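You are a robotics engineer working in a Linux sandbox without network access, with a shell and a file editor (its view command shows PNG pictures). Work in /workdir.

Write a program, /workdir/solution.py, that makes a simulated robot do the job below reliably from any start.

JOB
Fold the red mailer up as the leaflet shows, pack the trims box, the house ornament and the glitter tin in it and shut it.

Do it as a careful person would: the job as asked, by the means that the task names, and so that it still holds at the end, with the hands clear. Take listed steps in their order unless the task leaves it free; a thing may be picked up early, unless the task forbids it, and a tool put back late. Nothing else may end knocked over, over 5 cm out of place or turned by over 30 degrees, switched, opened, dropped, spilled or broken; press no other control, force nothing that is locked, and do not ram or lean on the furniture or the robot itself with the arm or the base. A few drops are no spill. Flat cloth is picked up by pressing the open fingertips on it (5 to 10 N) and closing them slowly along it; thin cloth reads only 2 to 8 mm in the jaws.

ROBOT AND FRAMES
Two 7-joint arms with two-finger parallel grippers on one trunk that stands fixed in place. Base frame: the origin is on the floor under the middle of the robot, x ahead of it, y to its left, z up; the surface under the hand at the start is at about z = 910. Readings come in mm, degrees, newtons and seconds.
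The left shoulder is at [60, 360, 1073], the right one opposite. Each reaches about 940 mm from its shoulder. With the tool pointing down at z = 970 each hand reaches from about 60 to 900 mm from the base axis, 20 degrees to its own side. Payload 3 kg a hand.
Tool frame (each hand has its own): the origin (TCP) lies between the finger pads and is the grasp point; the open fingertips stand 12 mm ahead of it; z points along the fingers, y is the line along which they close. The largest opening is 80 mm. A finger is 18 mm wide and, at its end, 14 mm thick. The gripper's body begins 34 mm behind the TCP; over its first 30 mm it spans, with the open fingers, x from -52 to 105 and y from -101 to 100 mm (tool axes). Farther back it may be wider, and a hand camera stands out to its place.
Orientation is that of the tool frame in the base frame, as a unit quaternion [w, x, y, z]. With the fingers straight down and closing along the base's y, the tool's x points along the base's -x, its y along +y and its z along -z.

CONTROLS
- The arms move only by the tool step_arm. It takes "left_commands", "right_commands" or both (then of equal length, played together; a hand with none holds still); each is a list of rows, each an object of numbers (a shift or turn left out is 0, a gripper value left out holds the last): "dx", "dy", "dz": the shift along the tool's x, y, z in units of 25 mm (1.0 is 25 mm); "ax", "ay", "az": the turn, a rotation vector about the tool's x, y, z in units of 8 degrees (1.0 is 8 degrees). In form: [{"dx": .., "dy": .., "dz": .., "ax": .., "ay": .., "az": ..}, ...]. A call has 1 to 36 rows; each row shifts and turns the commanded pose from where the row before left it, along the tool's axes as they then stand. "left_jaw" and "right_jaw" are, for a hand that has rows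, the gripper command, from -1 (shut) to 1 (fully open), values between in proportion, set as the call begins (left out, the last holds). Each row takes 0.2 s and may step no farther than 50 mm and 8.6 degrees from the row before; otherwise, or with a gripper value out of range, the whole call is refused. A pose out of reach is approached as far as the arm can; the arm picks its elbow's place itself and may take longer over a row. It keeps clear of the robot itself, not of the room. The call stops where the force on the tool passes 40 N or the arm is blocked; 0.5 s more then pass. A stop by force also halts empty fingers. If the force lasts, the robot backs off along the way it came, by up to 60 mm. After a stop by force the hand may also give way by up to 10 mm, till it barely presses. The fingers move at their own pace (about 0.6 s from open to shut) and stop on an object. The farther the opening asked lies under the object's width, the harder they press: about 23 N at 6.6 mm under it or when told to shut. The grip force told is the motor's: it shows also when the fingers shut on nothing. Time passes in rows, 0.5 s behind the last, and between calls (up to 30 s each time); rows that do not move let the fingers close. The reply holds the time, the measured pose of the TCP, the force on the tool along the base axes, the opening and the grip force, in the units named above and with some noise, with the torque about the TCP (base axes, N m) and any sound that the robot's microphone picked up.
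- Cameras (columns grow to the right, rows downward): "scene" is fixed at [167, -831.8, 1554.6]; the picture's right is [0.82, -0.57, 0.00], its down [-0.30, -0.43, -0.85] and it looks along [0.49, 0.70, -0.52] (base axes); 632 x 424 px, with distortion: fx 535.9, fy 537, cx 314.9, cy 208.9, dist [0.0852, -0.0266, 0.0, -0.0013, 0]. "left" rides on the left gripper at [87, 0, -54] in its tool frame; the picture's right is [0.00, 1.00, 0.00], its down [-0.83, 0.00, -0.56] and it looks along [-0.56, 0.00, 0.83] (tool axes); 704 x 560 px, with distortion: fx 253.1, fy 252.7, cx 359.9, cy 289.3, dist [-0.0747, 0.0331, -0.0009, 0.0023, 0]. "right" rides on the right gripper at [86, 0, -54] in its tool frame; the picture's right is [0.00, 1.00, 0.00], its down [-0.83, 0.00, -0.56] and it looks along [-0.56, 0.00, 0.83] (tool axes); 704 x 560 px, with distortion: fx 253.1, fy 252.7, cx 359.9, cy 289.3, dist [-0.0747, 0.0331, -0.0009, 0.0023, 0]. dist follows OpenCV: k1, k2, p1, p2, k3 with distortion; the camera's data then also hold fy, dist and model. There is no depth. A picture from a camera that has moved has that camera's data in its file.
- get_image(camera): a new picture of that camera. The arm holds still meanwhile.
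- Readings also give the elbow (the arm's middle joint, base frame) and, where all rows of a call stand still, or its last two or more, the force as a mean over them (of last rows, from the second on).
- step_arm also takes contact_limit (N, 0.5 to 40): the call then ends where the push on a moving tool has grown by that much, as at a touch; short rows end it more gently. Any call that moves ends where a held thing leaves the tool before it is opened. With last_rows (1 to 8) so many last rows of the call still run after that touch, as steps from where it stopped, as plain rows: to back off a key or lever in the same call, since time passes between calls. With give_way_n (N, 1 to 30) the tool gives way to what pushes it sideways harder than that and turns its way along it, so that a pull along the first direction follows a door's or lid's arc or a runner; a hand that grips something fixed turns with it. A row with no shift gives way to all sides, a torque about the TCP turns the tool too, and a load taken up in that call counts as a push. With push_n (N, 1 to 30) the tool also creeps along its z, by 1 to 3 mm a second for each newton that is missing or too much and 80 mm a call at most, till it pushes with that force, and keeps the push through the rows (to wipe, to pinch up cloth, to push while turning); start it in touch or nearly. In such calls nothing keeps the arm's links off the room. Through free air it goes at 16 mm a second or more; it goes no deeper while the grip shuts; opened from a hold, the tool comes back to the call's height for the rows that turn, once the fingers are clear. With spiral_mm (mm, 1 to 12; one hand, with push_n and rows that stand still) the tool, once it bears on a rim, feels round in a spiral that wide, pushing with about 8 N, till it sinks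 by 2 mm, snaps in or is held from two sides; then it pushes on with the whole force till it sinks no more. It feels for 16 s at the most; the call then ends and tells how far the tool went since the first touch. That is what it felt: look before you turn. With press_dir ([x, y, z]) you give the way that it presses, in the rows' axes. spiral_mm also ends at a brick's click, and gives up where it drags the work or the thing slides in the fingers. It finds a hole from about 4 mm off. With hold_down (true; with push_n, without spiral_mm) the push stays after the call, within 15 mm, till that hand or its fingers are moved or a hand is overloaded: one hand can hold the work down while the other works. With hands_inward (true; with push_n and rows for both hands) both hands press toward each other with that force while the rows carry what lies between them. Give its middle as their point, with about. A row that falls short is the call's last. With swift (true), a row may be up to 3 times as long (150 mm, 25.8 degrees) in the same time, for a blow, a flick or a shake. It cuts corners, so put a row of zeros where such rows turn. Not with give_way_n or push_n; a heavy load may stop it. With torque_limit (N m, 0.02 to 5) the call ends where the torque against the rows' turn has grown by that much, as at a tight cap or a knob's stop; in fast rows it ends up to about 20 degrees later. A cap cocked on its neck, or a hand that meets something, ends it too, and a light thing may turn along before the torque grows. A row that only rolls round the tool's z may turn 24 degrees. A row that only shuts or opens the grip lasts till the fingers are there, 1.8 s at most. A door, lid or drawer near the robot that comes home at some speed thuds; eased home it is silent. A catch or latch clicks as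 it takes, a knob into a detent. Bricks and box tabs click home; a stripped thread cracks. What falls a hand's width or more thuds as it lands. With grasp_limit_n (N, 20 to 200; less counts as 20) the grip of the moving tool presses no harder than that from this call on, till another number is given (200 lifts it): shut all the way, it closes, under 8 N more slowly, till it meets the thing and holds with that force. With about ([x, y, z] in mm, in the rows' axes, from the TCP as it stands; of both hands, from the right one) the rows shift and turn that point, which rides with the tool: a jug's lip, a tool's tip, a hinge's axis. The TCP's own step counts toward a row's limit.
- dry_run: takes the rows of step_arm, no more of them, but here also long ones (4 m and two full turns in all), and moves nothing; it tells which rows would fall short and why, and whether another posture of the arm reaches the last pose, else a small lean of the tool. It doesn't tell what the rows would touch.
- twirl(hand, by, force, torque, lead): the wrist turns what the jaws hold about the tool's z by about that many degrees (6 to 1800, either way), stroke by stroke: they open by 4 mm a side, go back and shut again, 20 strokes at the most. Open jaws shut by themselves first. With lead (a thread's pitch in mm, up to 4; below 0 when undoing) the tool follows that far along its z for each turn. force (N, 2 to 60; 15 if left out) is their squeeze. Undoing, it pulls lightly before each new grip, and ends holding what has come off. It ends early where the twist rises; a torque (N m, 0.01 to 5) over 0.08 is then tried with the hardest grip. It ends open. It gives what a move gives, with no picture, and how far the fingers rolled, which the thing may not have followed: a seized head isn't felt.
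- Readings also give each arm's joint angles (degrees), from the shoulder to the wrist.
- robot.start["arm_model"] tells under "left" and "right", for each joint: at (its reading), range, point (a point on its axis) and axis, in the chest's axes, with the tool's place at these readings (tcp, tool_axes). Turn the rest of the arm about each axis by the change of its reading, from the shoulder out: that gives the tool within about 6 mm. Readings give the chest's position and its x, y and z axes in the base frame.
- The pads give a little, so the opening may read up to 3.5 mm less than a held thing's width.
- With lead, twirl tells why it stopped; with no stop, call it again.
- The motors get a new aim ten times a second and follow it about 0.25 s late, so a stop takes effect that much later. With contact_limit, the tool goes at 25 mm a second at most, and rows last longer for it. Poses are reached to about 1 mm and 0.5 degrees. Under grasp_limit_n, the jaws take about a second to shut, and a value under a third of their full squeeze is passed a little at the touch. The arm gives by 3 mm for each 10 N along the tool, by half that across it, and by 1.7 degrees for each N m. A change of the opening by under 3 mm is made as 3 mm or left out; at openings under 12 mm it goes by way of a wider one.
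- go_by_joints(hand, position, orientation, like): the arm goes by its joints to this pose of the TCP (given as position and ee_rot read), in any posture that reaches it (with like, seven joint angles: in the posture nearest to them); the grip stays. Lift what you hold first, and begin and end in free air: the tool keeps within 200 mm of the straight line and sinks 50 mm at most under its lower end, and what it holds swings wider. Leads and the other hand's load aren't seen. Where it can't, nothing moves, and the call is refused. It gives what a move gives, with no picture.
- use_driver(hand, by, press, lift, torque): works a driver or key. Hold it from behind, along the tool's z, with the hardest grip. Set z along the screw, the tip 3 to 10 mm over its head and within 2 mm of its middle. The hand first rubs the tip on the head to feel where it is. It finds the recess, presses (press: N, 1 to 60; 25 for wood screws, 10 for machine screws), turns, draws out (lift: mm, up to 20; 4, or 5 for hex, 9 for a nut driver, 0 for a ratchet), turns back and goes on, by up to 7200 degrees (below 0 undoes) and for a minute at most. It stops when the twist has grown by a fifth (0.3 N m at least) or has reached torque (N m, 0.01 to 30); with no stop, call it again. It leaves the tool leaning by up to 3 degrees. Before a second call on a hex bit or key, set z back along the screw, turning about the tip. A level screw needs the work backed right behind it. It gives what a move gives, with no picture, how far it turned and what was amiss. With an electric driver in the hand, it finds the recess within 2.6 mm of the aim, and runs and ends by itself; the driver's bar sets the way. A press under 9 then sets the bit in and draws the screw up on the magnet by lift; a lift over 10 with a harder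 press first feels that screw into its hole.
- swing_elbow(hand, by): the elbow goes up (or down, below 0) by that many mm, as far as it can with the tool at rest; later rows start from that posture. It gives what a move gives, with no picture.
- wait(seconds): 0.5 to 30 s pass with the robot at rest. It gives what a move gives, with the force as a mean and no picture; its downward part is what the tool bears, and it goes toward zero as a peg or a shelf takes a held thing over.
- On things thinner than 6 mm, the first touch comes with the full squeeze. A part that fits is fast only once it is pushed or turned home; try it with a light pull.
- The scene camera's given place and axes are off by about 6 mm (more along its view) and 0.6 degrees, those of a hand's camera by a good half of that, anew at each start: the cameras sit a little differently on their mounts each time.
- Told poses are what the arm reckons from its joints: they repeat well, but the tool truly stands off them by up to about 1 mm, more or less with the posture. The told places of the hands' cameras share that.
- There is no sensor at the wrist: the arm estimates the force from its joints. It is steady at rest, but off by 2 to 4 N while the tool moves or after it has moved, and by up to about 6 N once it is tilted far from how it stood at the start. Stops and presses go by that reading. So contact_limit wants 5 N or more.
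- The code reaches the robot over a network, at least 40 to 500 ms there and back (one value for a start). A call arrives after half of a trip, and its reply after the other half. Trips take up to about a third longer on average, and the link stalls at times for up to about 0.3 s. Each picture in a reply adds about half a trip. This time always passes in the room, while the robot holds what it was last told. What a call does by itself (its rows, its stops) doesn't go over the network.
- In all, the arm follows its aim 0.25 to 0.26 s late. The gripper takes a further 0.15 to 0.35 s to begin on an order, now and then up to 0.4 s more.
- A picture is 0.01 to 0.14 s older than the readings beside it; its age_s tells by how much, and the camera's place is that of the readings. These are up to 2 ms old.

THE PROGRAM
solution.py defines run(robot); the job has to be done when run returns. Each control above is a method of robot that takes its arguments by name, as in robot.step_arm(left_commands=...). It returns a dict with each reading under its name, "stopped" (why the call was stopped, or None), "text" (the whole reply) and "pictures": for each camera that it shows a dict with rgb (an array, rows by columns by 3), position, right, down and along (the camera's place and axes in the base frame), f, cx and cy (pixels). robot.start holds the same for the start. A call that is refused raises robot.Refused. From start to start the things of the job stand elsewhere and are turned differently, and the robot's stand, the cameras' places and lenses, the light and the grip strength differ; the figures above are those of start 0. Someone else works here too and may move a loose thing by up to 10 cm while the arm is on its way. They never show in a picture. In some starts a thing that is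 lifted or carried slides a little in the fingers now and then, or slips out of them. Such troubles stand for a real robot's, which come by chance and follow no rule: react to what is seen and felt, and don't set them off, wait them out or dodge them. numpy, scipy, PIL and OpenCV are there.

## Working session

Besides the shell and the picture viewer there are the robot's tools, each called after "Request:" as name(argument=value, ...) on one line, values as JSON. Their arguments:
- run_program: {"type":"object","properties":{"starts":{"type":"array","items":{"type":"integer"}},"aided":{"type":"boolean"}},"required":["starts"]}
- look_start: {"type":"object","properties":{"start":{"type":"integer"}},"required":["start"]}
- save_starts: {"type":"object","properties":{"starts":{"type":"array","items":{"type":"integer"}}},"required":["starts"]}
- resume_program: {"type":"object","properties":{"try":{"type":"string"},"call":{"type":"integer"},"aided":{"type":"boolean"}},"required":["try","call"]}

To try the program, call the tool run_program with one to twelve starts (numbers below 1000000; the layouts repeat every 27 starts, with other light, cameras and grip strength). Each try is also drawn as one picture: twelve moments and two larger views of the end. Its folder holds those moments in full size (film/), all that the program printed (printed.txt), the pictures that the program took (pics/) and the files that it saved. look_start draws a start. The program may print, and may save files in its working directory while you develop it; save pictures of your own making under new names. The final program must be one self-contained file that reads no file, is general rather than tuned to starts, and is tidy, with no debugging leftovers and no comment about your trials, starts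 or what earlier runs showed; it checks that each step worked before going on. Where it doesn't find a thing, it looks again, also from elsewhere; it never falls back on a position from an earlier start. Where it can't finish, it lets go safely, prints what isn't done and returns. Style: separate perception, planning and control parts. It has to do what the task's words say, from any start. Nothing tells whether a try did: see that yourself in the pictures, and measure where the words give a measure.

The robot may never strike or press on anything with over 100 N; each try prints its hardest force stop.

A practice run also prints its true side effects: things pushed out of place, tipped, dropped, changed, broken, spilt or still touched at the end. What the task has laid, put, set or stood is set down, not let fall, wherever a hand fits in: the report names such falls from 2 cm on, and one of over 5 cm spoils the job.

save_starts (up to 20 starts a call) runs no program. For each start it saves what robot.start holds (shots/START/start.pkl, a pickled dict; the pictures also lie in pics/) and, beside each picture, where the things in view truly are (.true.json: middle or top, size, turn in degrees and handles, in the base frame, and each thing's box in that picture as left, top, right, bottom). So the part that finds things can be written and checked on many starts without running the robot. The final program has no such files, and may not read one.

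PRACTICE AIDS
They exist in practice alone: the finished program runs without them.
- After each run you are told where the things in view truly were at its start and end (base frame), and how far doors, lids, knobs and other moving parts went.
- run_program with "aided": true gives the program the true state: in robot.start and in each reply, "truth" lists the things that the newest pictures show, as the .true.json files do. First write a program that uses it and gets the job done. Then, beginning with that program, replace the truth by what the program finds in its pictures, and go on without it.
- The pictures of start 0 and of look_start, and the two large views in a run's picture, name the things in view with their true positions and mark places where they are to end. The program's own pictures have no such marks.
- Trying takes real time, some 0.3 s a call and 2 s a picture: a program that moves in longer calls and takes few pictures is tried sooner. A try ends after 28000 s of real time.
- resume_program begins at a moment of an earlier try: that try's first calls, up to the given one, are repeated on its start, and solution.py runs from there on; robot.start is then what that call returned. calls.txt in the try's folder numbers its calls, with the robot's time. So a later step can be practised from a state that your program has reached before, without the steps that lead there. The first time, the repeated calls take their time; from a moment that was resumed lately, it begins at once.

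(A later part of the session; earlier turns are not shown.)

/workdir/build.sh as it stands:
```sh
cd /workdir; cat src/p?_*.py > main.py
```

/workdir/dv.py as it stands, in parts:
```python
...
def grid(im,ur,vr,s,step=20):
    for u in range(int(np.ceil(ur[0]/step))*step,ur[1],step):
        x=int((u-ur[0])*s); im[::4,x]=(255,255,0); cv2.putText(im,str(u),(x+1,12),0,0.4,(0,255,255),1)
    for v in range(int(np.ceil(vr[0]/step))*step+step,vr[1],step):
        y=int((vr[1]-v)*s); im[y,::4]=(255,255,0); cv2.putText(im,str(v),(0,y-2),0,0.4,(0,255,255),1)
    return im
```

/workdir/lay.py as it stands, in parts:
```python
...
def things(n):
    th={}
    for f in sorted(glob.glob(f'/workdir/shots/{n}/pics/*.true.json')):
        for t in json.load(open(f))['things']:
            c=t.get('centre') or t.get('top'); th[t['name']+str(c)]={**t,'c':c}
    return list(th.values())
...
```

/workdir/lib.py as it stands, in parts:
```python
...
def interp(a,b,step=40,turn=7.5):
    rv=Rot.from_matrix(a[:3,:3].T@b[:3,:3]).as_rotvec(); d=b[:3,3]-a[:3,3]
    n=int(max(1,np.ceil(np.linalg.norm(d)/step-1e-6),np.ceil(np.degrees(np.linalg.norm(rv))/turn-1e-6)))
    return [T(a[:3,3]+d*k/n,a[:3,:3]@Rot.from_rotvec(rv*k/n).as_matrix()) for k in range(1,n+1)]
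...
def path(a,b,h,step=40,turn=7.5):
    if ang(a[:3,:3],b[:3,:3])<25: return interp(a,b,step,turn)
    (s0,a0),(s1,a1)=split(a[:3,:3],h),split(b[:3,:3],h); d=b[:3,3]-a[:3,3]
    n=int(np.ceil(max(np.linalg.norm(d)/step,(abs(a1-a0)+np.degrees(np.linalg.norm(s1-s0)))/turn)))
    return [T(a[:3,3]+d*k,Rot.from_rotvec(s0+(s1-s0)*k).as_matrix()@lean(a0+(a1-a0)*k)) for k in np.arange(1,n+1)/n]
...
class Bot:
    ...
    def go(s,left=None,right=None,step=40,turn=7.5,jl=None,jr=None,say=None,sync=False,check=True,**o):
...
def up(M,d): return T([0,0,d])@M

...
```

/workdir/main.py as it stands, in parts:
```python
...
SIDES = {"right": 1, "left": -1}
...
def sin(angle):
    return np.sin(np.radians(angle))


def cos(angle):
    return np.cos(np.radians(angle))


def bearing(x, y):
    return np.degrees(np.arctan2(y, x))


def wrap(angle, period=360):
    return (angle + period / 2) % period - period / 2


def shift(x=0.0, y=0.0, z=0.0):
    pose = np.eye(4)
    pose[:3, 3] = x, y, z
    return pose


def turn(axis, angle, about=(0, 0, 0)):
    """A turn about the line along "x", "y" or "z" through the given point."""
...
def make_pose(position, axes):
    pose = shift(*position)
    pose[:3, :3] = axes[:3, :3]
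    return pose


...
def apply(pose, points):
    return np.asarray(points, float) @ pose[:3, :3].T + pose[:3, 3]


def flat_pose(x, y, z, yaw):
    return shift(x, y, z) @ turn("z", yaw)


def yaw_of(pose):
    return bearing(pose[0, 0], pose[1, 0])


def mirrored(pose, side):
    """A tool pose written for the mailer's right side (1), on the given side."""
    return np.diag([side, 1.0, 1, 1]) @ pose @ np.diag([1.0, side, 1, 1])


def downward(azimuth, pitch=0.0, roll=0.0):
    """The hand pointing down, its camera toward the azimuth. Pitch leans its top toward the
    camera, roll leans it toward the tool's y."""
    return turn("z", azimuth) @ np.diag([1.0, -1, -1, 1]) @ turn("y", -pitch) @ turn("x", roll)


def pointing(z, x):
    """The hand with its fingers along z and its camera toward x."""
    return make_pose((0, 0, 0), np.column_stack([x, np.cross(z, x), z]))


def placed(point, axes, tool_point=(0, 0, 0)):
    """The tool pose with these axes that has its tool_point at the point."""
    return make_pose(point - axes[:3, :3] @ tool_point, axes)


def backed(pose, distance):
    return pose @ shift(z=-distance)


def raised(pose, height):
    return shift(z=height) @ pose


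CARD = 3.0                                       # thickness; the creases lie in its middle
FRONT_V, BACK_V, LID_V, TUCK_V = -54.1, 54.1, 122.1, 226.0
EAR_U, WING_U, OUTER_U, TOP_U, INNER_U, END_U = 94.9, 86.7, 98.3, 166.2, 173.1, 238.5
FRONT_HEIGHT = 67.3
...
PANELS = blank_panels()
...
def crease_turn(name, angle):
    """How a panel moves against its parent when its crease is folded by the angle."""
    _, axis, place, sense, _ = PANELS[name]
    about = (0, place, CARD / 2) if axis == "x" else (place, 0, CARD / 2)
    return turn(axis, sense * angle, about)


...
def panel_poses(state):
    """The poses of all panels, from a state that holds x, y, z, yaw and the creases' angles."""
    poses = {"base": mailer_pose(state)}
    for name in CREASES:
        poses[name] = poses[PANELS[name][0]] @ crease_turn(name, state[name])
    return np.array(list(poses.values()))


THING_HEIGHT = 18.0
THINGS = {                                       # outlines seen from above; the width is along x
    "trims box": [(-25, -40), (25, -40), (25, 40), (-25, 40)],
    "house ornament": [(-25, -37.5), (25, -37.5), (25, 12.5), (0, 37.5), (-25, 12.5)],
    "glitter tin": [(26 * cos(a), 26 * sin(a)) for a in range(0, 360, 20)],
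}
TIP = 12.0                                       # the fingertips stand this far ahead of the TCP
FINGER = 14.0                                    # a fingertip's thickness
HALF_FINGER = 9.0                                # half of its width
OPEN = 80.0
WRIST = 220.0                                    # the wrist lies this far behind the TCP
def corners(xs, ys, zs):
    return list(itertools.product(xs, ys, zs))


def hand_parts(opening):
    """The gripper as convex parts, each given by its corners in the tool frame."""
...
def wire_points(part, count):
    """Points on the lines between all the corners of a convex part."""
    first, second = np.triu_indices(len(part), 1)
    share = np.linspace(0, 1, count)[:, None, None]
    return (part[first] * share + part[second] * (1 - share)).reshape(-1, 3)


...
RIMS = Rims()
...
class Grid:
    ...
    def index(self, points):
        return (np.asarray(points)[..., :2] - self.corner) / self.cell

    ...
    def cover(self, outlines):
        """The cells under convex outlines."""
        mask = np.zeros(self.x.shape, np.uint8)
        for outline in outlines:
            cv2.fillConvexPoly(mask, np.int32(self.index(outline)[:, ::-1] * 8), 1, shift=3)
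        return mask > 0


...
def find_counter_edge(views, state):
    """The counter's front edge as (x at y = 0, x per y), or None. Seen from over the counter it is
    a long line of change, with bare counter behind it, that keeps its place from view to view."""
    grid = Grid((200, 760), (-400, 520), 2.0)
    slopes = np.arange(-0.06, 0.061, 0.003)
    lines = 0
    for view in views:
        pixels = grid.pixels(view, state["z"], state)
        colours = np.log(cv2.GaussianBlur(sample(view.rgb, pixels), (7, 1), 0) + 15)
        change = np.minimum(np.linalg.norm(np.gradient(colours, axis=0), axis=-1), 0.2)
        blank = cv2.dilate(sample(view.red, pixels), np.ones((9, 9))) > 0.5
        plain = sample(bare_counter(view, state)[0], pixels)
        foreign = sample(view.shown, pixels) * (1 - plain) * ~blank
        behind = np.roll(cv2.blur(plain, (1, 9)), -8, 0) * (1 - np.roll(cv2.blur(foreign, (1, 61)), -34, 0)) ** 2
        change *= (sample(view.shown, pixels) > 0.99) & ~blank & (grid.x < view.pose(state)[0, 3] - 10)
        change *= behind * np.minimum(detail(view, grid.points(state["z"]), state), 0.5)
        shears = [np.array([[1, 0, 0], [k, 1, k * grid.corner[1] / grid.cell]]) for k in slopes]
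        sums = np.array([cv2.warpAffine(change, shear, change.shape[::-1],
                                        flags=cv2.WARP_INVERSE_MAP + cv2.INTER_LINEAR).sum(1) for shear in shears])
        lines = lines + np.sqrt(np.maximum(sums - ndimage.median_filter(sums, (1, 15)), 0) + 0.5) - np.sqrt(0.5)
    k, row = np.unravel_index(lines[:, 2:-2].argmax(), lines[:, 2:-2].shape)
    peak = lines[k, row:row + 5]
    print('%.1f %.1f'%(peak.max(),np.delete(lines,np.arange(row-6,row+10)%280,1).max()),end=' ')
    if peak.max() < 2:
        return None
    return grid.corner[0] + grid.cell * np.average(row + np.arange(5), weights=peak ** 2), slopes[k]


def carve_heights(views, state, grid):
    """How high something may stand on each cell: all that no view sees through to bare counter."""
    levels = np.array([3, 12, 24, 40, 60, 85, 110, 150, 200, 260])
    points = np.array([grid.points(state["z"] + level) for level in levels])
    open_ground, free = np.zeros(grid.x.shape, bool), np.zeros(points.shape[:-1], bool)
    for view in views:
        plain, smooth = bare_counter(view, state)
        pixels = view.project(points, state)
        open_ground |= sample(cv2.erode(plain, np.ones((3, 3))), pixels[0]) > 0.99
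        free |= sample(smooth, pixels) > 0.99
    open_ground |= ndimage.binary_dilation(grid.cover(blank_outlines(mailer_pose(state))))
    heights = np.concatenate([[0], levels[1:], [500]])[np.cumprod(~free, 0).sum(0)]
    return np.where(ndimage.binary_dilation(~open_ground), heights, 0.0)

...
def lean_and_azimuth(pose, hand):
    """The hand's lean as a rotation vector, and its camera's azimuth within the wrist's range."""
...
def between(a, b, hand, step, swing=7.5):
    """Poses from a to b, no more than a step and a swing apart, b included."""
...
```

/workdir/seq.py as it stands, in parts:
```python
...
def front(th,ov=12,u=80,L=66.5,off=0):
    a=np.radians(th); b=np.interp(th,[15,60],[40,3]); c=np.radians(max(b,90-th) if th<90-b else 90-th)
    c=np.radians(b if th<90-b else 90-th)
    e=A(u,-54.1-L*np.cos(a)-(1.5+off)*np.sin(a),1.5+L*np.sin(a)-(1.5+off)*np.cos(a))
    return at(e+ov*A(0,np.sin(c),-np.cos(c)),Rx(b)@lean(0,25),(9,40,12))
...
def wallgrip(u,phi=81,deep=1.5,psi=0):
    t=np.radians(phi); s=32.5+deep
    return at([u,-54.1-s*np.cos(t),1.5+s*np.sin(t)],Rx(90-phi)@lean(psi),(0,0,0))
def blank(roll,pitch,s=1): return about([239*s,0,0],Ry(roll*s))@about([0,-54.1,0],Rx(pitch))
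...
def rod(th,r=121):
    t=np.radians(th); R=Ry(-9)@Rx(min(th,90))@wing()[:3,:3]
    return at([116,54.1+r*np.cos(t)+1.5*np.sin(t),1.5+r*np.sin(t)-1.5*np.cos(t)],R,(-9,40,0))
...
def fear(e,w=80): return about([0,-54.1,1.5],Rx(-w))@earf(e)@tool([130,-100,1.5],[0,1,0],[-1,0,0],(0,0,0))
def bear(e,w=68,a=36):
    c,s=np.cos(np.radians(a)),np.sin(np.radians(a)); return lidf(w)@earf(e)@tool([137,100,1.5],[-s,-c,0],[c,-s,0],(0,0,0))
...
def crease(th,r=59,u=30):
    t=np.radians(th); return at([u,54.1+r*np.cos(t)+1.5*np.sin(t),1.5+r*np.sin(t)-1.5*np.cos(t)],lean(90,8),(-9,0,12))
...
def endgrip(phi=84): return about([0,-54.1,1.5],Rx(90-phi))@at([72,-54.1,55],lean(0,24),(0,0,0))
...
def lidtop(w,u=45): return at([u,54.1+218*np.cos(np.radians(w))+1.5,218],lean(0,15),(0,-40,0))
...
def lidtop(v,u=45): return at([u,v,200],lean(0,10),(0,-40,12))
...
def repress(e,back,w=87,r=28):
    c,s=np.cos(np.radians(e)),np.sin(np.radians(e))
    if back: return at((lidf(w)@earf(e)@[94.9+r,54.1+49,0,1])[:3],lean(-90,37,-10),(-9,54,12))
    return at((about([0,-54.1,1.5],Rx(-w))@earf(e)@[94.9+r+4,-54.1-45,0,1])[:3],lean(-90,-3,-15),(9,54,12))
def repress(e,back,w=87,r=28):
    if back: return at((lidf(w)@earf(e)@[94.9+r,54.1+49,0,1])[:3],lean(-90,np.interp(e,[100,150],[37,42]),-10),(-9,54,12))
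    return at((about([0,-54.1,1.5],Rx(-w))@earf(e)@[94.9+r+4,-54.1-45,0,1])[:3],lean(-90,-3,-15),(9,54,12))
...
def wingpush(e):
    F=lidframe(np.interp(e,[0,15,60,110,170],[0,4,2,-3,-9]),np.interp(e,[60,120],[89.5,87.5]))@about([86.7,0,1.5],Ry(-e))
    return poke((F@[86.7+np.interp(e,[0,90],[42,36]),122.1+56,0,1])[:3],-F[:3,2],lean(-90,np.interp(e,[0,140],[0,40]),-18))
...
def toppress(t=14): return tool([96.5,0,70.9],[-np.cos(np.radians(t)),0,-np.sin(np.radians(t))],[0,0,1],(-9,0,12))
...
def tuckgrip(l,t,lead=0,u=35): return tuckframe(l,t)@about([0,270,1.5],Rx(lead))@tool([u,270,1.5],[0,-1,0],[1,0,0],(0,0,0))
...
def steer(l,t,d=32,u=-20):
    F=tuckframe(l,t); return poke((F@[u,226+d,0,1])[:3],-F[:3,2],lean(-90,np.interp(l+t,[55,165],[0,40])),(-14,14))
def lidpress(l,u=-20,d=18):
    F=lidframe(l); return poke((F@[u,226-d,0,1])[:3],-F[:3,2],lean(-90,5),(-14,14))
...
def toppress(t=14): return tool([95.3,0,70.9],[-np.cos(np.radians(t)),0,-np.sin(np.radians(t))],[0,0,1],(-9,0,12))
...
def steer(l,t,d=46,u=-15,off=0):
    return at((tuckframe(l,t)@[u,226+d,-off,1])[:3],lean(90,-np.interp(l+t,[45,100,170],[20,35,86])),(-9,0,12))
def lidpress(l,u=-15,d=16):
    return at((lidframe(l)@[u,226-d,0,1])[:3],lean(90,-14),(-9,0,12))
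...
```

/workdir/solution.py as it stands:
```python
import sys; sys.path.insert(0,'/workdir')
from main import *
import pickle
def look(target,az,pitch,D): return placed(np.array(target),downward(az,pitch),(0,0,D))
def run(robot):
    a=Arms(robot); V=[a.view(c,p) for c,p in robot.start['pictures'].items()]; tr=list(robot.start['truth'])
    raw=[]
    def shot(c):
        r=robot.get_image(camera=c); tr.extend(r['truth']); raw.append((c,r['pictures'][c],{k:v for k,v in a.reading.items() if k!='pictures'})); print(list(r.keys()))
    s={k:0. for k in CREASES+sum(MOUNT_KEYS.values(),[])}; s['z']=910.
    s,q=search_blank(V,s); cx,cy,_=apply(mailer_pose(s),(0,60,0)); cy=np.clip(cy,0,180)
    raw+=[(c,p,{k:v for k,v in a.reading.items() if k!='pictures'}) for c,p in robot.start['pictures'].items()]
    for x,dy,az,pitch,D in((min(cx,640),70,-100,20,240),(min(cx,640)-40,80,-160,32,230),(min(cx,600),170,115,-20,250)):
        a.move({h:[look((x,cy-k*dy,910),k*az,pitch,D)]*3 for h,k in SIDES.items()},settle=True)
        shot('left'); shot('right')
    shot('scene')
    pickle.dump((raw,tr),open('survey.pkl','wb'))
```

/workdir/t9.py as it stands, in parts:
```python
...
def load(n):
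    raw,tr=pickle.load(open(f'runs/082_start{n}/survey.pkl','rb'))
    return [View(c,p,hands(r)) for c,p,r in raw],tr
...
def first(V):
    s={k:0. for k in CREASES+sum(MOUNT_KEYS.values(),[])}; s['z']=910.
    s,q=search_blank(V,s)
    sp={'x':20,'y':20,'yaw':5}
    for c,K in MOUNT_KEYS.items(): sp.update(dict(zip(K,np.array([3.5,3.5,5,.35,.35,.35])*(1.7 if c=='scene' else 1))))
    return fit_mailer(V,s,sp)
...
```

View /workdir/view/a.png

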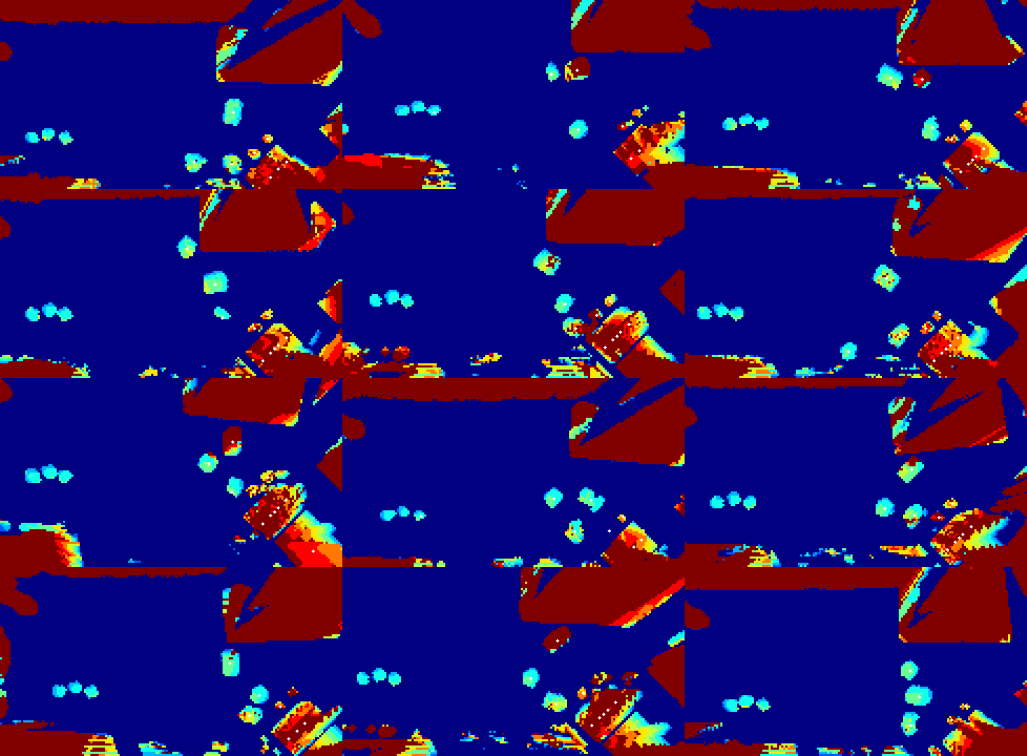

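```bash
cd /workdir
python3 - <<'E'
s=open('/workdir/src/p3_things.py').read()
s=''.join(l for l in s.splitlines(True) if "print('%.1f" not in l)
s=s.replace("    levels = np.array([3, 12, 24, 40, 60, 85, 110, 150, 200, 260])\n","").replace("in levels])","in LEVELS])").replace("levels[1:]","LEVELS[1:]")
s=s.replace("def carve_heights","LEVELS = np.array([3, 12, 24, 40, 60, 85, 110, 150, 200, 260])\n\n\ndef carve_heights")
open('/workdir/src/p3_things.py','w').write(s)
E
cat > src/p4_poses.py <<'E'


# =================================================================================================
# Planning: tool poses in the mailer's frame, written for the right hand and the right side
# =================================================================================================

LOOKOUTS = (placed((160, -110, 235), downward(-45, 35)), placed((130, -130, 280), downward(-75, 25)))
LOBBY = (210, -150, 170)                         # a place where the hand can turn freely
FRONT_PAD = (-HALF_FINGER, 0, TIP)               # the fingertips' edge on the side without camera
REAR_PAD = (HALF_FINGER, 0, TIP)                 # and the one on the camera's side


def folded(*creases):
    """The move of the last panel in a chain of (crease, angle)."""
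    pose = np.eye(4)
    for name, angle in creases:
        pose = pose @ crease_turn(name if name in PANELS else f"right {name}", angle)
    return pose


def sweep(start, end, step):
    """Angles from the start to the end, no more than a step apart."""
    return np.linspace(start, end, int(np.ceil(abs(end - start) / step)) + 1)


def tipped(roll, pivot, pitch=0.0):
    """The mailer rolled up about the line u = pivot, and pitched up about its front crease."""
    return turn("y", roll * np.sign(pivot), (pivot, 0, 0)) @ turn("x", pitch, (0, FRONT_V, 0))


BASE_HOLD = placed((58, 25, CARD), downward(-90, -15), FRONT_PAD)
MIDDLE_HOLD = placed((30, -12, CARD), downward(-90, 2), REAR_PAD)
FLAP_HOLD = placed((205, 0, CARD), downward(0, 15), REAR_PAD)
TOP_HOLD = turn("y", -8, (96, 0, 70.9)) @ placed((96, 0, 70.9), pointing((-1, 0, 0), (0, 0, 1)), FRONT_PAD)

FRONT_FINGER = (HALF_FINGER, OPEN / 2, TIP)


def front_lift(angle, gap=0.0):
    """One open finger behind the front wall; while that lies flat, it comes from under the rim."""
    lean = np.interp(angle, (15, 60), (40, 3))
    slope, overlap = min(lean, 90 - angle), np.interp(angle, (15, 50), (15.5, 12.5))
    rim = apply(folded(("front", angle)), (80, FRONT_V - FRONT_HEIGHT, -gap))
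    return placed(rim + overlap * np.array([0, sin(slope), -cos(slope)]),
                  turn("x", lean) @ downward(0, 25), FRONT_FINGER)


def front_pinch(u, angle, height=34.0, pitch=0.0):
    """The front wall between the fingers, from above."""
    return folded(("front", angle - 90)) @ placed((u, FRONT_V, CARD / 2 + height), downward(0, pitch))


def wing_pinch(bend, lag=0.0, skew=5.0, v=183.0):
    """A wing between the fingers, from the side, in the lid's frame."""
    axes = turn("x", -lag) @ turn("z", skew) @ pointing((-1, 0, 0), (0, 1, 0))
    return folded(("wing", bend)) @ placed((113, v, CARD / 2), axes)


def lid_lever(angle):
    """One open finger, from the side, behind the wing of a lid that is in line with the back wall."""
    axes = turn("y", -9) @ turn("x", min(angle, 90)) @ wing_pinch(0)
    return placed(apply(folded(("back", angle)), (116, BACK_V + 121, 0)), axes, (-HALF_FINGER, OPEN / 2, 0))


def back_press(angle):
    """The shut fingers on the outside of the back wall."""
    return placed(apply(folded(("back", angle)), (30, BACK_V + 59, 0)), downward(90, 8), FRONT_PAD)


def back_ear_pinch(angle, wall, skew=38.0):
    axes = turn("z", -skew) @ pointing((0, -1, 0), (1, 0, 0))
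    return folded(("back", wall), ("back ear", angle)) @ placed((137, 100, CARD / 2), axes)


def front_ear_pinch(angle, wall):
    axes = pointing((0, 1, 0), (-1, 0, 0))
    return folded(("front", wall), ("front ear", angle)) @ placed((130, -100, CARD / 2), axes)


def ear_press(wall, angle):
    """The back of one open finger on the outside of the "front" or "back" wall's ear."""
    ear = folded((wall, 87), (f"{wall} ear", angle))
    if wall == "back":
        axes = downward(-90, np.interp(angle, (100, 150), (37, 42)), -10)
        return placed(apply(ear, (EAR_U + 28, BACK_V + 49, 0)), axes, (-HALF_FINGER, OPEN / 2 + FINGER, TIP))
    return placed(apply(ear, (EAR_U + 32, FRONT_V - 45, 0)), downward(-90, -3, -15),
                  (HALF_FINGER, OPEN / 2 + FINGER, TIP))


ROLL_OPENING = 50.0


def side_roll(angle):
    """The inner fingertip behind the side flap, whose end points that far round from the counter.
    Up to 90 degrees the whole flap rises; from there on its inner wall rolls in."""
    lean = np.interp(angle, (0, 55, 130, 180, 200), (55, 40, 40, 10, 0))
    axes = downward(-90, np.interp(angle, (70, 110), (0, 18)), -lean)
    v = np.interp(angle, (65, 100, 150, 200), (0, -18, -18, -7))
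    if angle <= 90:
        finger = (np.interp(angle, (70, 90), (0, HALF_FINGER)), ROLL_OPENING / 2 + FINGER, TIP)
        return placed(apply(folded(("outer", angle)), (OUTER_U + 122, v, 0)), axes, finger)
    hinge = flat_pose(OUTER_U - np.interp(angle, (90, 180), (0, 4)), v, 69.4, 0) @ turn("y", -angle)
    radius = np.interp(angle, (90, 125, 150, 180, 240), (52, 48, 35, 31, 45))
    finger = (HALF_FINGER, ROLL_OPENING / 2 + np.interp(angle + lean, (165, 185), (FINGER, 0)), TIP)
    return placed(apply(hinge, (radius, 0, -CARD / 2)), axes, finger)


def side_catch(roll, pivot, angle, gap):
    """The fingertip that far under the side flap of a mailer that is rolled up."""
    point = apply(tipped(roll, pivot) @ folded(("outer", angle)), (OUTER_U + 122, 0, -gap))
    return placed(point, side_roll(roll + angle), (0, ROLL_OPENING / 2 + FINGER, TIP))


def side_pinch(opening, z, pitch=9.0):
    """The rolled side wall between the fingers, the outer one on its outer face."""
    return placed((100.5 - opening / 2, -2.5, z), downward(-90, pitch))


def lid_prop(angle):
    """The shut fingers behind the top of the upright lid, which leans with the back wall."""
    return placed((35, BACK_V + CARD / 2 + 206 * cos(angle) / sin(angle), 207), downward(-90, 28), REAR_PAD)


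def wing_press(angle):
    """The tip of one open finger on the outside of the wing of the upright lid."""
    wing = folded(("back", np.interp(angle, (60, 120), (89.5, 87.5))),
                  ("lid", np.interp(angle, (0, 15, 60, 110, 170), (0, 4, 2, -3, -9))), ("wing", angle))
    axes = downward(-90, np.interp(angle, (0, 140), (0, 40)), -18)
    tip = np.array(corners((-HALF_FINGER, HALF_FINGER), (OPEN / 2, OPEN / 2 + FINGER), (TIP,)))
    stand_off = (apply(axes, tip - tip.mean(0)) @ wing[:3, 2]).max()
    point = apply(wing, (WING_U + np.interp(angle, (0, 90), (42, 36)), LID_V + 56, -stand_off))
    return placed(point, axes, tip.mean(0))


def tuck_fork(lid, angle, lead):
    """The tuck flap between the fingers, which lead its turn by that much."""
    axes = turn("x", lead) @ pointing((0, -1, 0), (1, 0, 0))
    return folded(("back", 89), ("lid", lid), ("tuck", angle)) @ placed((0, TUCK_V + 44, CARD / 2), axes)


def tuck_steer(lid):
    """The shut fingers on the tuck flap, which they fold in as they bring the lid down."""
    angle = np.interp(lid, (-2, 14, 28, 48, 58, 71), (38, 58, 80, 114, 115, 110))
    point = apply(folded(("back", 89), ("lid", lid), ("tuck", angle)), (-15, TUCK_V + 33, 0))
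    return placed(point, downward(90, -np.interp(lid + angle, (45, 100, 170), (20, 35, 86))), FRONT_PAD)


def lid_press(angle):
    """The shut fingers on top of the lid, near its front."""
    return placed(apply(folded(("back", 89), ("lid", angle)), (0, TUCK_V - 16, 0)), downward(90, -14), FRONT_PAD)


def fold_reached(pose, tool_point, wall):
    """How far the "front" or "back" wall is folded while that point of the tool presses on it."""
    _, v, z = apply(pose, tool_point)
    return bearing(abs(BACK_V) * -1 + (v if wall == "back" else -v), z - CARD / 2) + 1.5


SLOTS = {"trims box": -1, "house ornament": 1, "glitter tin": 0}


def slot_pose(name):
    """Where a thing is let go. The hand is wider than the box, so it leans in for the outer two,
    which come to stand on their inner edges."""
    side = SLOTS[name]
    if not side:
        return shift(0, 3, 19.5)
    return turn("y", -20 * side, (29 * side, 0, CARD)) @ shift(54 * side, 3, CARD + 0.5)
E
cat > src/p4_room.py <<'E'


# =================================================================================================
# Planning: room for the work, for sliding the blank and for moving the things
# =================================================================================================

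EDGE_TO_BASE = 93.0                              # leaves the front wall's rim out over the edge
BLANK_MIDDLE = np.array([0, 55.0, 0])
SHOULDERS = {hand: np.array([60, -360 * side, 1073]) for hand, side in SIDES.items()}
WORK_SPACE = (                                   # (u, v, v, z): what the folding needs, from z up
    (250, -130, 70, 0), (185, -130, 130, 0), (160, -130, 230, 0), (95, -130, 295, 0),
    (400, -200, 90, 65), (330, -200, 260, 65))


def hand_points(opening):
    points = np.vstack([wire_points(part, 5) for part in hand_parts(opening)])
    return points[np.unique(np.round(points / (9, 9, 12)), axis=0, return_index=True)[1]]


def thing_points(name):
    """Points all over a thing's footprint."""
    return wire_points(np.array([(x, y, 0) for x, y in THINGS[name][::len(THINGS[name]) // 6 + 1]]), 7)


def work_space_points():
    points = [(a, b, z) for u, v0, v1, z in WORK_SPACE for a in sweep(-u, u, 14) for b in sweep(v0, v1, 14)]
    return np.array(points)


class Room:
    """The counter with its front edge and the heights of what stands on it."""

    def __init__(self, grid, heights, z, edge):
        self.grid, self.z, self.edge = grid, z, edge
        self.heights = np.where(self.inland(grid.points(z)) > 10, heights, 0)
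        self.distances = np.array([ndimage.distance_transform_edt(self.heights <= level) for level in LEVELS])

    def inland(self, points):
        """How far points lie behind the counter's edge."""
        return points[..., 0] - self.edge[0] - self.edge[1] * points[..., 1]

    def edge_pose(self, y, inland):
        """The pose of a mailer that faces the edge from that far behind it."""
        return flat_pose(self.edge[0] + self.edge[1] * y + inland, y, self.z, -90 - bearing(1, self.edge[1]))

    def footprint(self, name, pose):
        return self.grid.cover([apply(pose, [(x, y, 0) for x, y in THINGS[name]])])

    def without(self, things):
        """The room with the things, and their blurred borders in the map, taken out."""
        heights = self.heights.copy()
        for name, pose in things.items():
            heights[ndimage.distance_transform_edt(~self.footprint(name, pose)) * self.grid.cell < 22] = 0
        return Room(self.grid, heights, self.z, self.edge)

    def holding(self, things, state=None):
        """The room with the things, and the mailer in that state, put in."""
        heights = self.heights.copy()
        for name, pose in things.items():
            heights = np.maximum(heights, self.footprint(name, pose) * THING_HEIGHT)
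        for pose, (*_, outline) in zip(panel_poses(state) if state else [], PANELS.values()):
            points = apply(pose, [(u, v, CARD) for u, v in outline])
            heights = np.maximum(heights, self.grid.cover([points]) * (points[:, 2].max() - self.z))
        return Room(self.grid, heights, self.z, self.edge)

    def gaps(self, points):
        """For each point, the level distance to the nearest thing that reaches up to it."""
        level = np.maximum(np.searchsorted(LEVELS, points[..., 2] - self.z) - 1, 0)
        cell = np.clip(np.rint(self.grid.index(points)).astype(int), 0, np.array(self.heights.shape) - 1)
        return self.distances[level, cell[..., 0], cell[..., 1]] * self.grid.cell

    def clearance(self, poses, points):
        """The least gap round points that ride on each of the poses."""
        poses = np.array(poses)
        return self.gaps(points @ poses[:, :3, :3].transpose(0, 2, 1) + poses[:, None, :3, 3]).min(1)


def strain(hand, pose):
    """How awkward a tool pose is for the arm: 0 if easy, over 1 if likely out of its reach."""
    arm = apply(pose, (0, 0, -WRIST)) - SHOULDERS[hand]
    azimuth = (lean_and_azimuth(pose, hand)[1] - bearing(arm[0], arm[1])) * -SIDES[hand]
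    stretch = np.linalg.norm(arm) + 0.2 * max(arm[2] - 80, 0)
    return max(0, (stretch - 700) / 85, (380 - stretch) / 100, (abs(azimuth - 100) - 115) / 40)


def choose_work_pose(room, inland=EDGE_TO_BASE):
    """Where along the counter's edge the folding has the most room."""
    ys = np.arange(0, 201, 5)
    gaps = room.clearance([room.edge_pose(y, inland) for y in ys], work_space_points())
    crowding = [np.exp(-room.gaps(apply(room.edge_pose(y, inland), work_space_points())) / 12).sum() for y in ys]
    return room.edge_pose(ys[np.argmin(np.log1p(crowding) - np.minimum(gaps, 25) / 10 + np.abs(ys - 110) / 80)], inland)


def plan_slide(room, start, goal):
    """The poses through which the flat blank is best slid, on the counter and clear of the rest."""
    rim = np.column_stack([RIMS.points, np.zeros(len(RIMS.points))])[RIMS.cut][::3]
    a, b = apply(start, BLANK_MIDDLE), apply(goal, BLANK_MIDDLE)
    swing = wrap(yaw_of(goal) - yaw_of(start))
    shares = sweep(0, 1, 1 / max(np.linalg.norm(b - a) / 12, abs(swing) / 3, 3))
    best = (np.inf, None)
    for bulge in itertools.product(range(-90, 91, 15), range(-120, 121, 20), (0,)):
        middles = a + np.outer(shares, b - a) + np.outer(np.minimum(1.5 * sin(180 * shares), 1), bulge)
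        poses = [flat_pose(*middle, yaw_of(start) + swing * share) @ shift(*-BLANK_MIDDLE)
                 for middle, share in zip(middles, shares)]
        cost = (np.maximum(20 - room.clearance(poses, rim), 0) ** 2).mean() + np.linalg.norm(bulge) / 8
        cost += (np.maximum(90 - room.inland(middles), 0) ** 2).mean()
        best = min(best, (cost, poses), key=lambda pair: pair[0])
    return best[1]


NOTCHES = (((144.3, -55.4), (1, -1)), ((144.3, 55.4), (1, 1)), ((82.3, 220.9), (1, 1)))


def notch_pose(notch, side, azimuth, gap):
    """The shut fingers standing that far from both rims of an inner corner of the blank."""
    corner, out = np.array(NOTCHES[notch])
    half = np.abs(downward(azimuth)[:2, :2]) @ (HALF_FINGER, FINGER)
    u, v = corner + out * (half + gap)
    return placed((u * side, v, 0), downward(azimuth), (0, 0, TIP))


def plan_strokes(room, path):
    """Ways to begin a slide with the blank caged between two fingers in opposite notches, the best
    first: (how many poses of the path it gets through, hand: (notch, side, azimuth))."""
    points = hand_points(0)
    points = points[points[:, 2] < 0]
    costs = {}
    for hand, notch, side, azimuth in itertools.product(SIDES, range(3), (1, -1), range(0, 360, 90)):
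        poses = [pose @ notch_pose(notch, side, azimuth, 0) for pose in path]
        cost = np.maximum([max(strain(hand, pose), strain(hand, raised(pose, 50))) for pose in poses],
                          1.2 - room.clearance(poses, points) / 25)
        costs[hand, notch, side, azimuth] = np.maximum.accumulate(cost), np.array(poses)[:, :3, 3]
    ways = []
    for (left, (left_cost, left_at)), (right, (right_cost, right_at)) in itertools.product(costs.items(), repeat=2):
        if (left[0], right[0]) == ("left", "right") and left[2] != right[2] and (left[1] == 0) != (right[1] == 0):
            crossing = np.maximum.accumulate(1 - (left_at[:, 1] - right_at[:, 1] - 60) / 120)
            cost = np.max([left_cost, right_cost, crossing], 0)
            count = np.count_nonzero(cost < 1)
            if count > 2:
                facing = sum(abs(wrap(yaw_of(path[count // 2]) + way[3] - 180)) for way in (left, right))
                merit = count / len(path) + 0.5 * (count == len(path)) - 0.3 * cost[count - 1] - facing / 2000
                ways.append((merit - 0.03 * (left[1] + right[1]), count, {"left": left[1:], "right": right[1:]}))
    return [way[1:] for way in sorted(ways, key=lambda way: -way[0])]


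GRASP_OPENING = 70.0


def plain_grasp(name, azimuth):
    """The grasp, in the thing's frame, with which it can be put into the box."""
    return placed((0, -5 * (name == "house ornament"), 8), downward(azimuth, 7), (0, 0, TIP))


def grasp_choices(name, plain):
    """(cost, grasp in the thing's frame) of the plain grasps, or of all."""
    round_thing = name == "glitter tin"
    for end in range(0, 360, 15) if round_thing else (-90, 90):
        yield 0.0, plain_grasp(name, end)
        skews = (0,) if round_thing else (0, -12, 12, -24, 24)
        for skew, pitch, roll in [] if plain else itertools.product(skews, (0, -15, 20, 35), (0, -8, 8)):
            height = 2 + HALF_FINGER * abs(sin(pitch)) + (GRASP_OPENING / 2 + FINGER) * abs(sin(roll))
            point = (0, -5 * (name == "house ornament"), height)
            yield (0.1 + abs(skew) / 40 + abs(pitch) / 120 + abs(roll) / 14,
                   placed(point, downward(end + skew, pitch, roll), (0, 0, TIP)))


def way_down(pose):
    """The poses through which the hand comes down to a grasp or a release."""
    return [raised(backed(pose, 50), 45), raised(backed(pose, 20), 12), pose]


def awkwardness(room, hand, pose, points):
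    """The cost of working in a pose, from its strain and its clearance; over 3 it is no option."""
    poses = way_down(pose)
    worst, gap = max(strain(hand, each) for each in poses), room.clearance(poses, points).min()
    return np.inf if worst > 1.15 or gap < 5 else worst ** 2 + max(30 - gap, 0) ** 2 / 350


def plan_grasps(room, name, pose, plain):
    """(hand, grasp in the thing's frame) of the grasps that have room, the best first."""
    points = hand_points(GRASP_OPENING)
    ways = [(cost + awkwardness(room, hand, pose @ grasp, points) + abs(wrap(yaw_of(pose @ grasp) - 180)) / 600
             + 0.3 * (hand == "left"), hand, grasp) for cost, grasp in grasp_choices(name, plain) for hand in SIDES]
    return [way[1:] for way in sorted(ways, key=lambda way: way[0]) if way[0] < 3]


def plan_parking(room, later, taken, name, pose, hand, grasp):
    """Poses to set a thing down in, the best first. room: as it is now; later: as it will be when
    the thing is fetched; taken: a Room in which the places that have to stay free stand high."""
    points, foot = hand_points(GRASP_OPENING), thing_points(name)
    spots = [room.edge_pose(y, inland) @ turn("z", yaw) for inland in range(60, 420, 20)
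             for y in range(-420, 560, 20) for yaw in range(0, 360, 45)]
    gaps = np.minimum(taken.clearance(spots, foot), room.clearance(spots, foot) - 8)
    ways = []
    for spot, gap in zip(spots, gaps):
        if gap > 8 and abs(wrap(yaw_of(spot @ grasp) - yaw_of(pose @ grasp))) < 120 and strain(hand, spot @ grasp) < 1:
            cost = awkwardness(room, hand, spot @ grasp, points)
            if cost < 3:
                cost += min(awkwardness(later, hand, spot @ plain_grasp(name, end), points) for end in (-90, 90))
                ways.append((cost + max(30 - gap, 0) / 25 + np.linalg.norm(spot[:2, 3] - pose[:2, 3]) / 400, spot))
    return [spot for cost, spot in sorted(ways, key=lambda way: way[0]) if cost < 5]


def plan_route(room, hand, start, end, points, detours=()):
    """A low way for the hand from start to end: up as far as it takes, and round by a detour."""
    best = (np.inf, [end])
    for lift, detour in itertools.product((0, 35, 70, 110, 160, 220), (None, *detours)):
        height = min(start[2, 3], end[2, 3]) + lift
        marks = [start, end] if detour is None else [start, make_pose(detour, start), make_pose(detour, end), end]
        marks = [raised(mark, max(height - mark[2, 3], 0)) for mark in marks] + [end]
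        poses = [pose for a, b in zip([start, *marks], marks) for pose in between(a, b, hand, 25, 12)]
        cost = np.maximum(22 - room.clearance(poses, points), 0) ** 2 / 40
        cost = cost.sum() + 20 * max(0, max(strain(hand, mark) for mark in marks) - 0.9)
        best = min(best, (cost + lift / 100 + (detour is not None), marks), key=lambda pair: pair[0])
    return best[1]
E
sed -i 's/bearing(abs(BACK_V) \* -1 + (v if wall == "back" else -v), z - CARD \/ 2)/bearing(v - BACK_V if wall == "back" else FRONT_V - v, z - CARD \/ 2)/' src/p4_poses.py
bash build.sh; cat > t13.py <<'E'
import seq,lib,numpy as np
from main import *
def c(n,a,b): 
    d=np.abs(a-b); 
    if d[:3,3].max()>.3 or d[:3,:3].max()>.003: print(n,d[:3,3].max().round(2),d[:3,:3].max().round(3))
c('HF',mirrored(BASE_HOLD,-1),seq.HF); c('HB',MIDDLE_HOLD,seq.HB); c('HS',FLAP_HOLD,seq.HS); c('top',TOP_HOLD,seq.toppress(8))
for t in(0,30,80,140): c('front',front_lift(t,3),seq.front(t,ov=np.interp(t,[15,50],[15,12]),off=3)); c('rod',lid_lever(t),seq.rod(t)); c('cr',back_press(t),seq.crease(t)); c('be',back_ear_pinch(t,77,25),seq.bear(t,77,25)); c('fe',front_ear_pinch(t,84),seq.fear(t,84)); c('rp',ear_press('back',t),seq.repress(t,1)); c('rp',ear_press('front',t),seq.repress(t,0)); c('wp',wing_press(t),seq.wingpush(t)); c('tf',tuck_fork(-5,t,9),seq.tuckgrip(-5,t,9,0)); c('lp',lid_press(t),seq.lidpress(t,0))
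c('wg',front_pinch(30,81),seq.wallgrip(30)); c('eg',front_pinch(72,84,53.5,24),seq.endgrip()); c('wing',wing_pinch(10,-47,-10,165),seq.wing(10,-47,-10,165)); c('tip',tipped(26,239,5),seq.blank(26,5)); c('lt',lid_prop(70),seq.lidtop(70))
for t in range(0,240,13): c('side',side_roll(t),seq.side(t))
c('st',tuck_steer(48),seq.steer(48,114,33))
E
python3 t13.py; cat runs/081_start2/solution.py | cut -c1-400; tail -5 runs/077_start2/solution.py | cut -c1-500
```

```text
top 0.7 0.0
front 0.48 0.0
front 0.46 0.0
import sys; sys.path.insert(0,'/workdir')
from seq import *
def run(robot):
    b=Bot(robot); b.ears=False; b.angles('left'); M=b.mailer()
    b.go(right=mv(b.cmd['right'],M[:3,0]*40)); lobby(b,M,'right',M@tuckgrip(0,0,15))
    H=M@mirror(mv(toppress(8),A(.7,0,0))); b.go(left=[mv(H,-M[:3,0]*90+A(0,0,90))],jl=70); press(b,'left',H,22,high=20); b.angles('right'); M=b.mailer()
    log('== tuck',b.n); s_tuck(b,M,'right'); log('== shut',b.n); s_shut(b,M,'right')
    for i in range(3): b.r.wait(seconds=30); b.angles('right')
    b.angles('left')
    b.go(left=b.cmd['left']@T([0,0,-20])); lobby(b,M,'left',G); b.angles('left'); M=b.mailer(); b.go(left=mv(G,A(-70,0,80)))
    lobby(b,M,'right',M@wingpush(0))
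    grip(b,'left',G); s_wing(b,M,'right'); letgo(b,'left'); b.go(left=mv(b.cmd['left'],A(-70,0,20))); lobby(b,M,'left',M@mirror(tuckgrip(0,0,15))); b.angles('left'); M=b.mailer()
    log('== hold',b.n); H=M@toppress(); b.go(right=[mv(b.cmd['right'],M[:3,0]*80),mv(H,M[:3,0]*60+A(0,0,60))],jr=60); press(b,'right',H,16,high=20); b.angles('left')
    log('== tuck',b.n); s_tuck(b,M,'left'); log('== shut',b.n); s_shut(b,M,'left')
```

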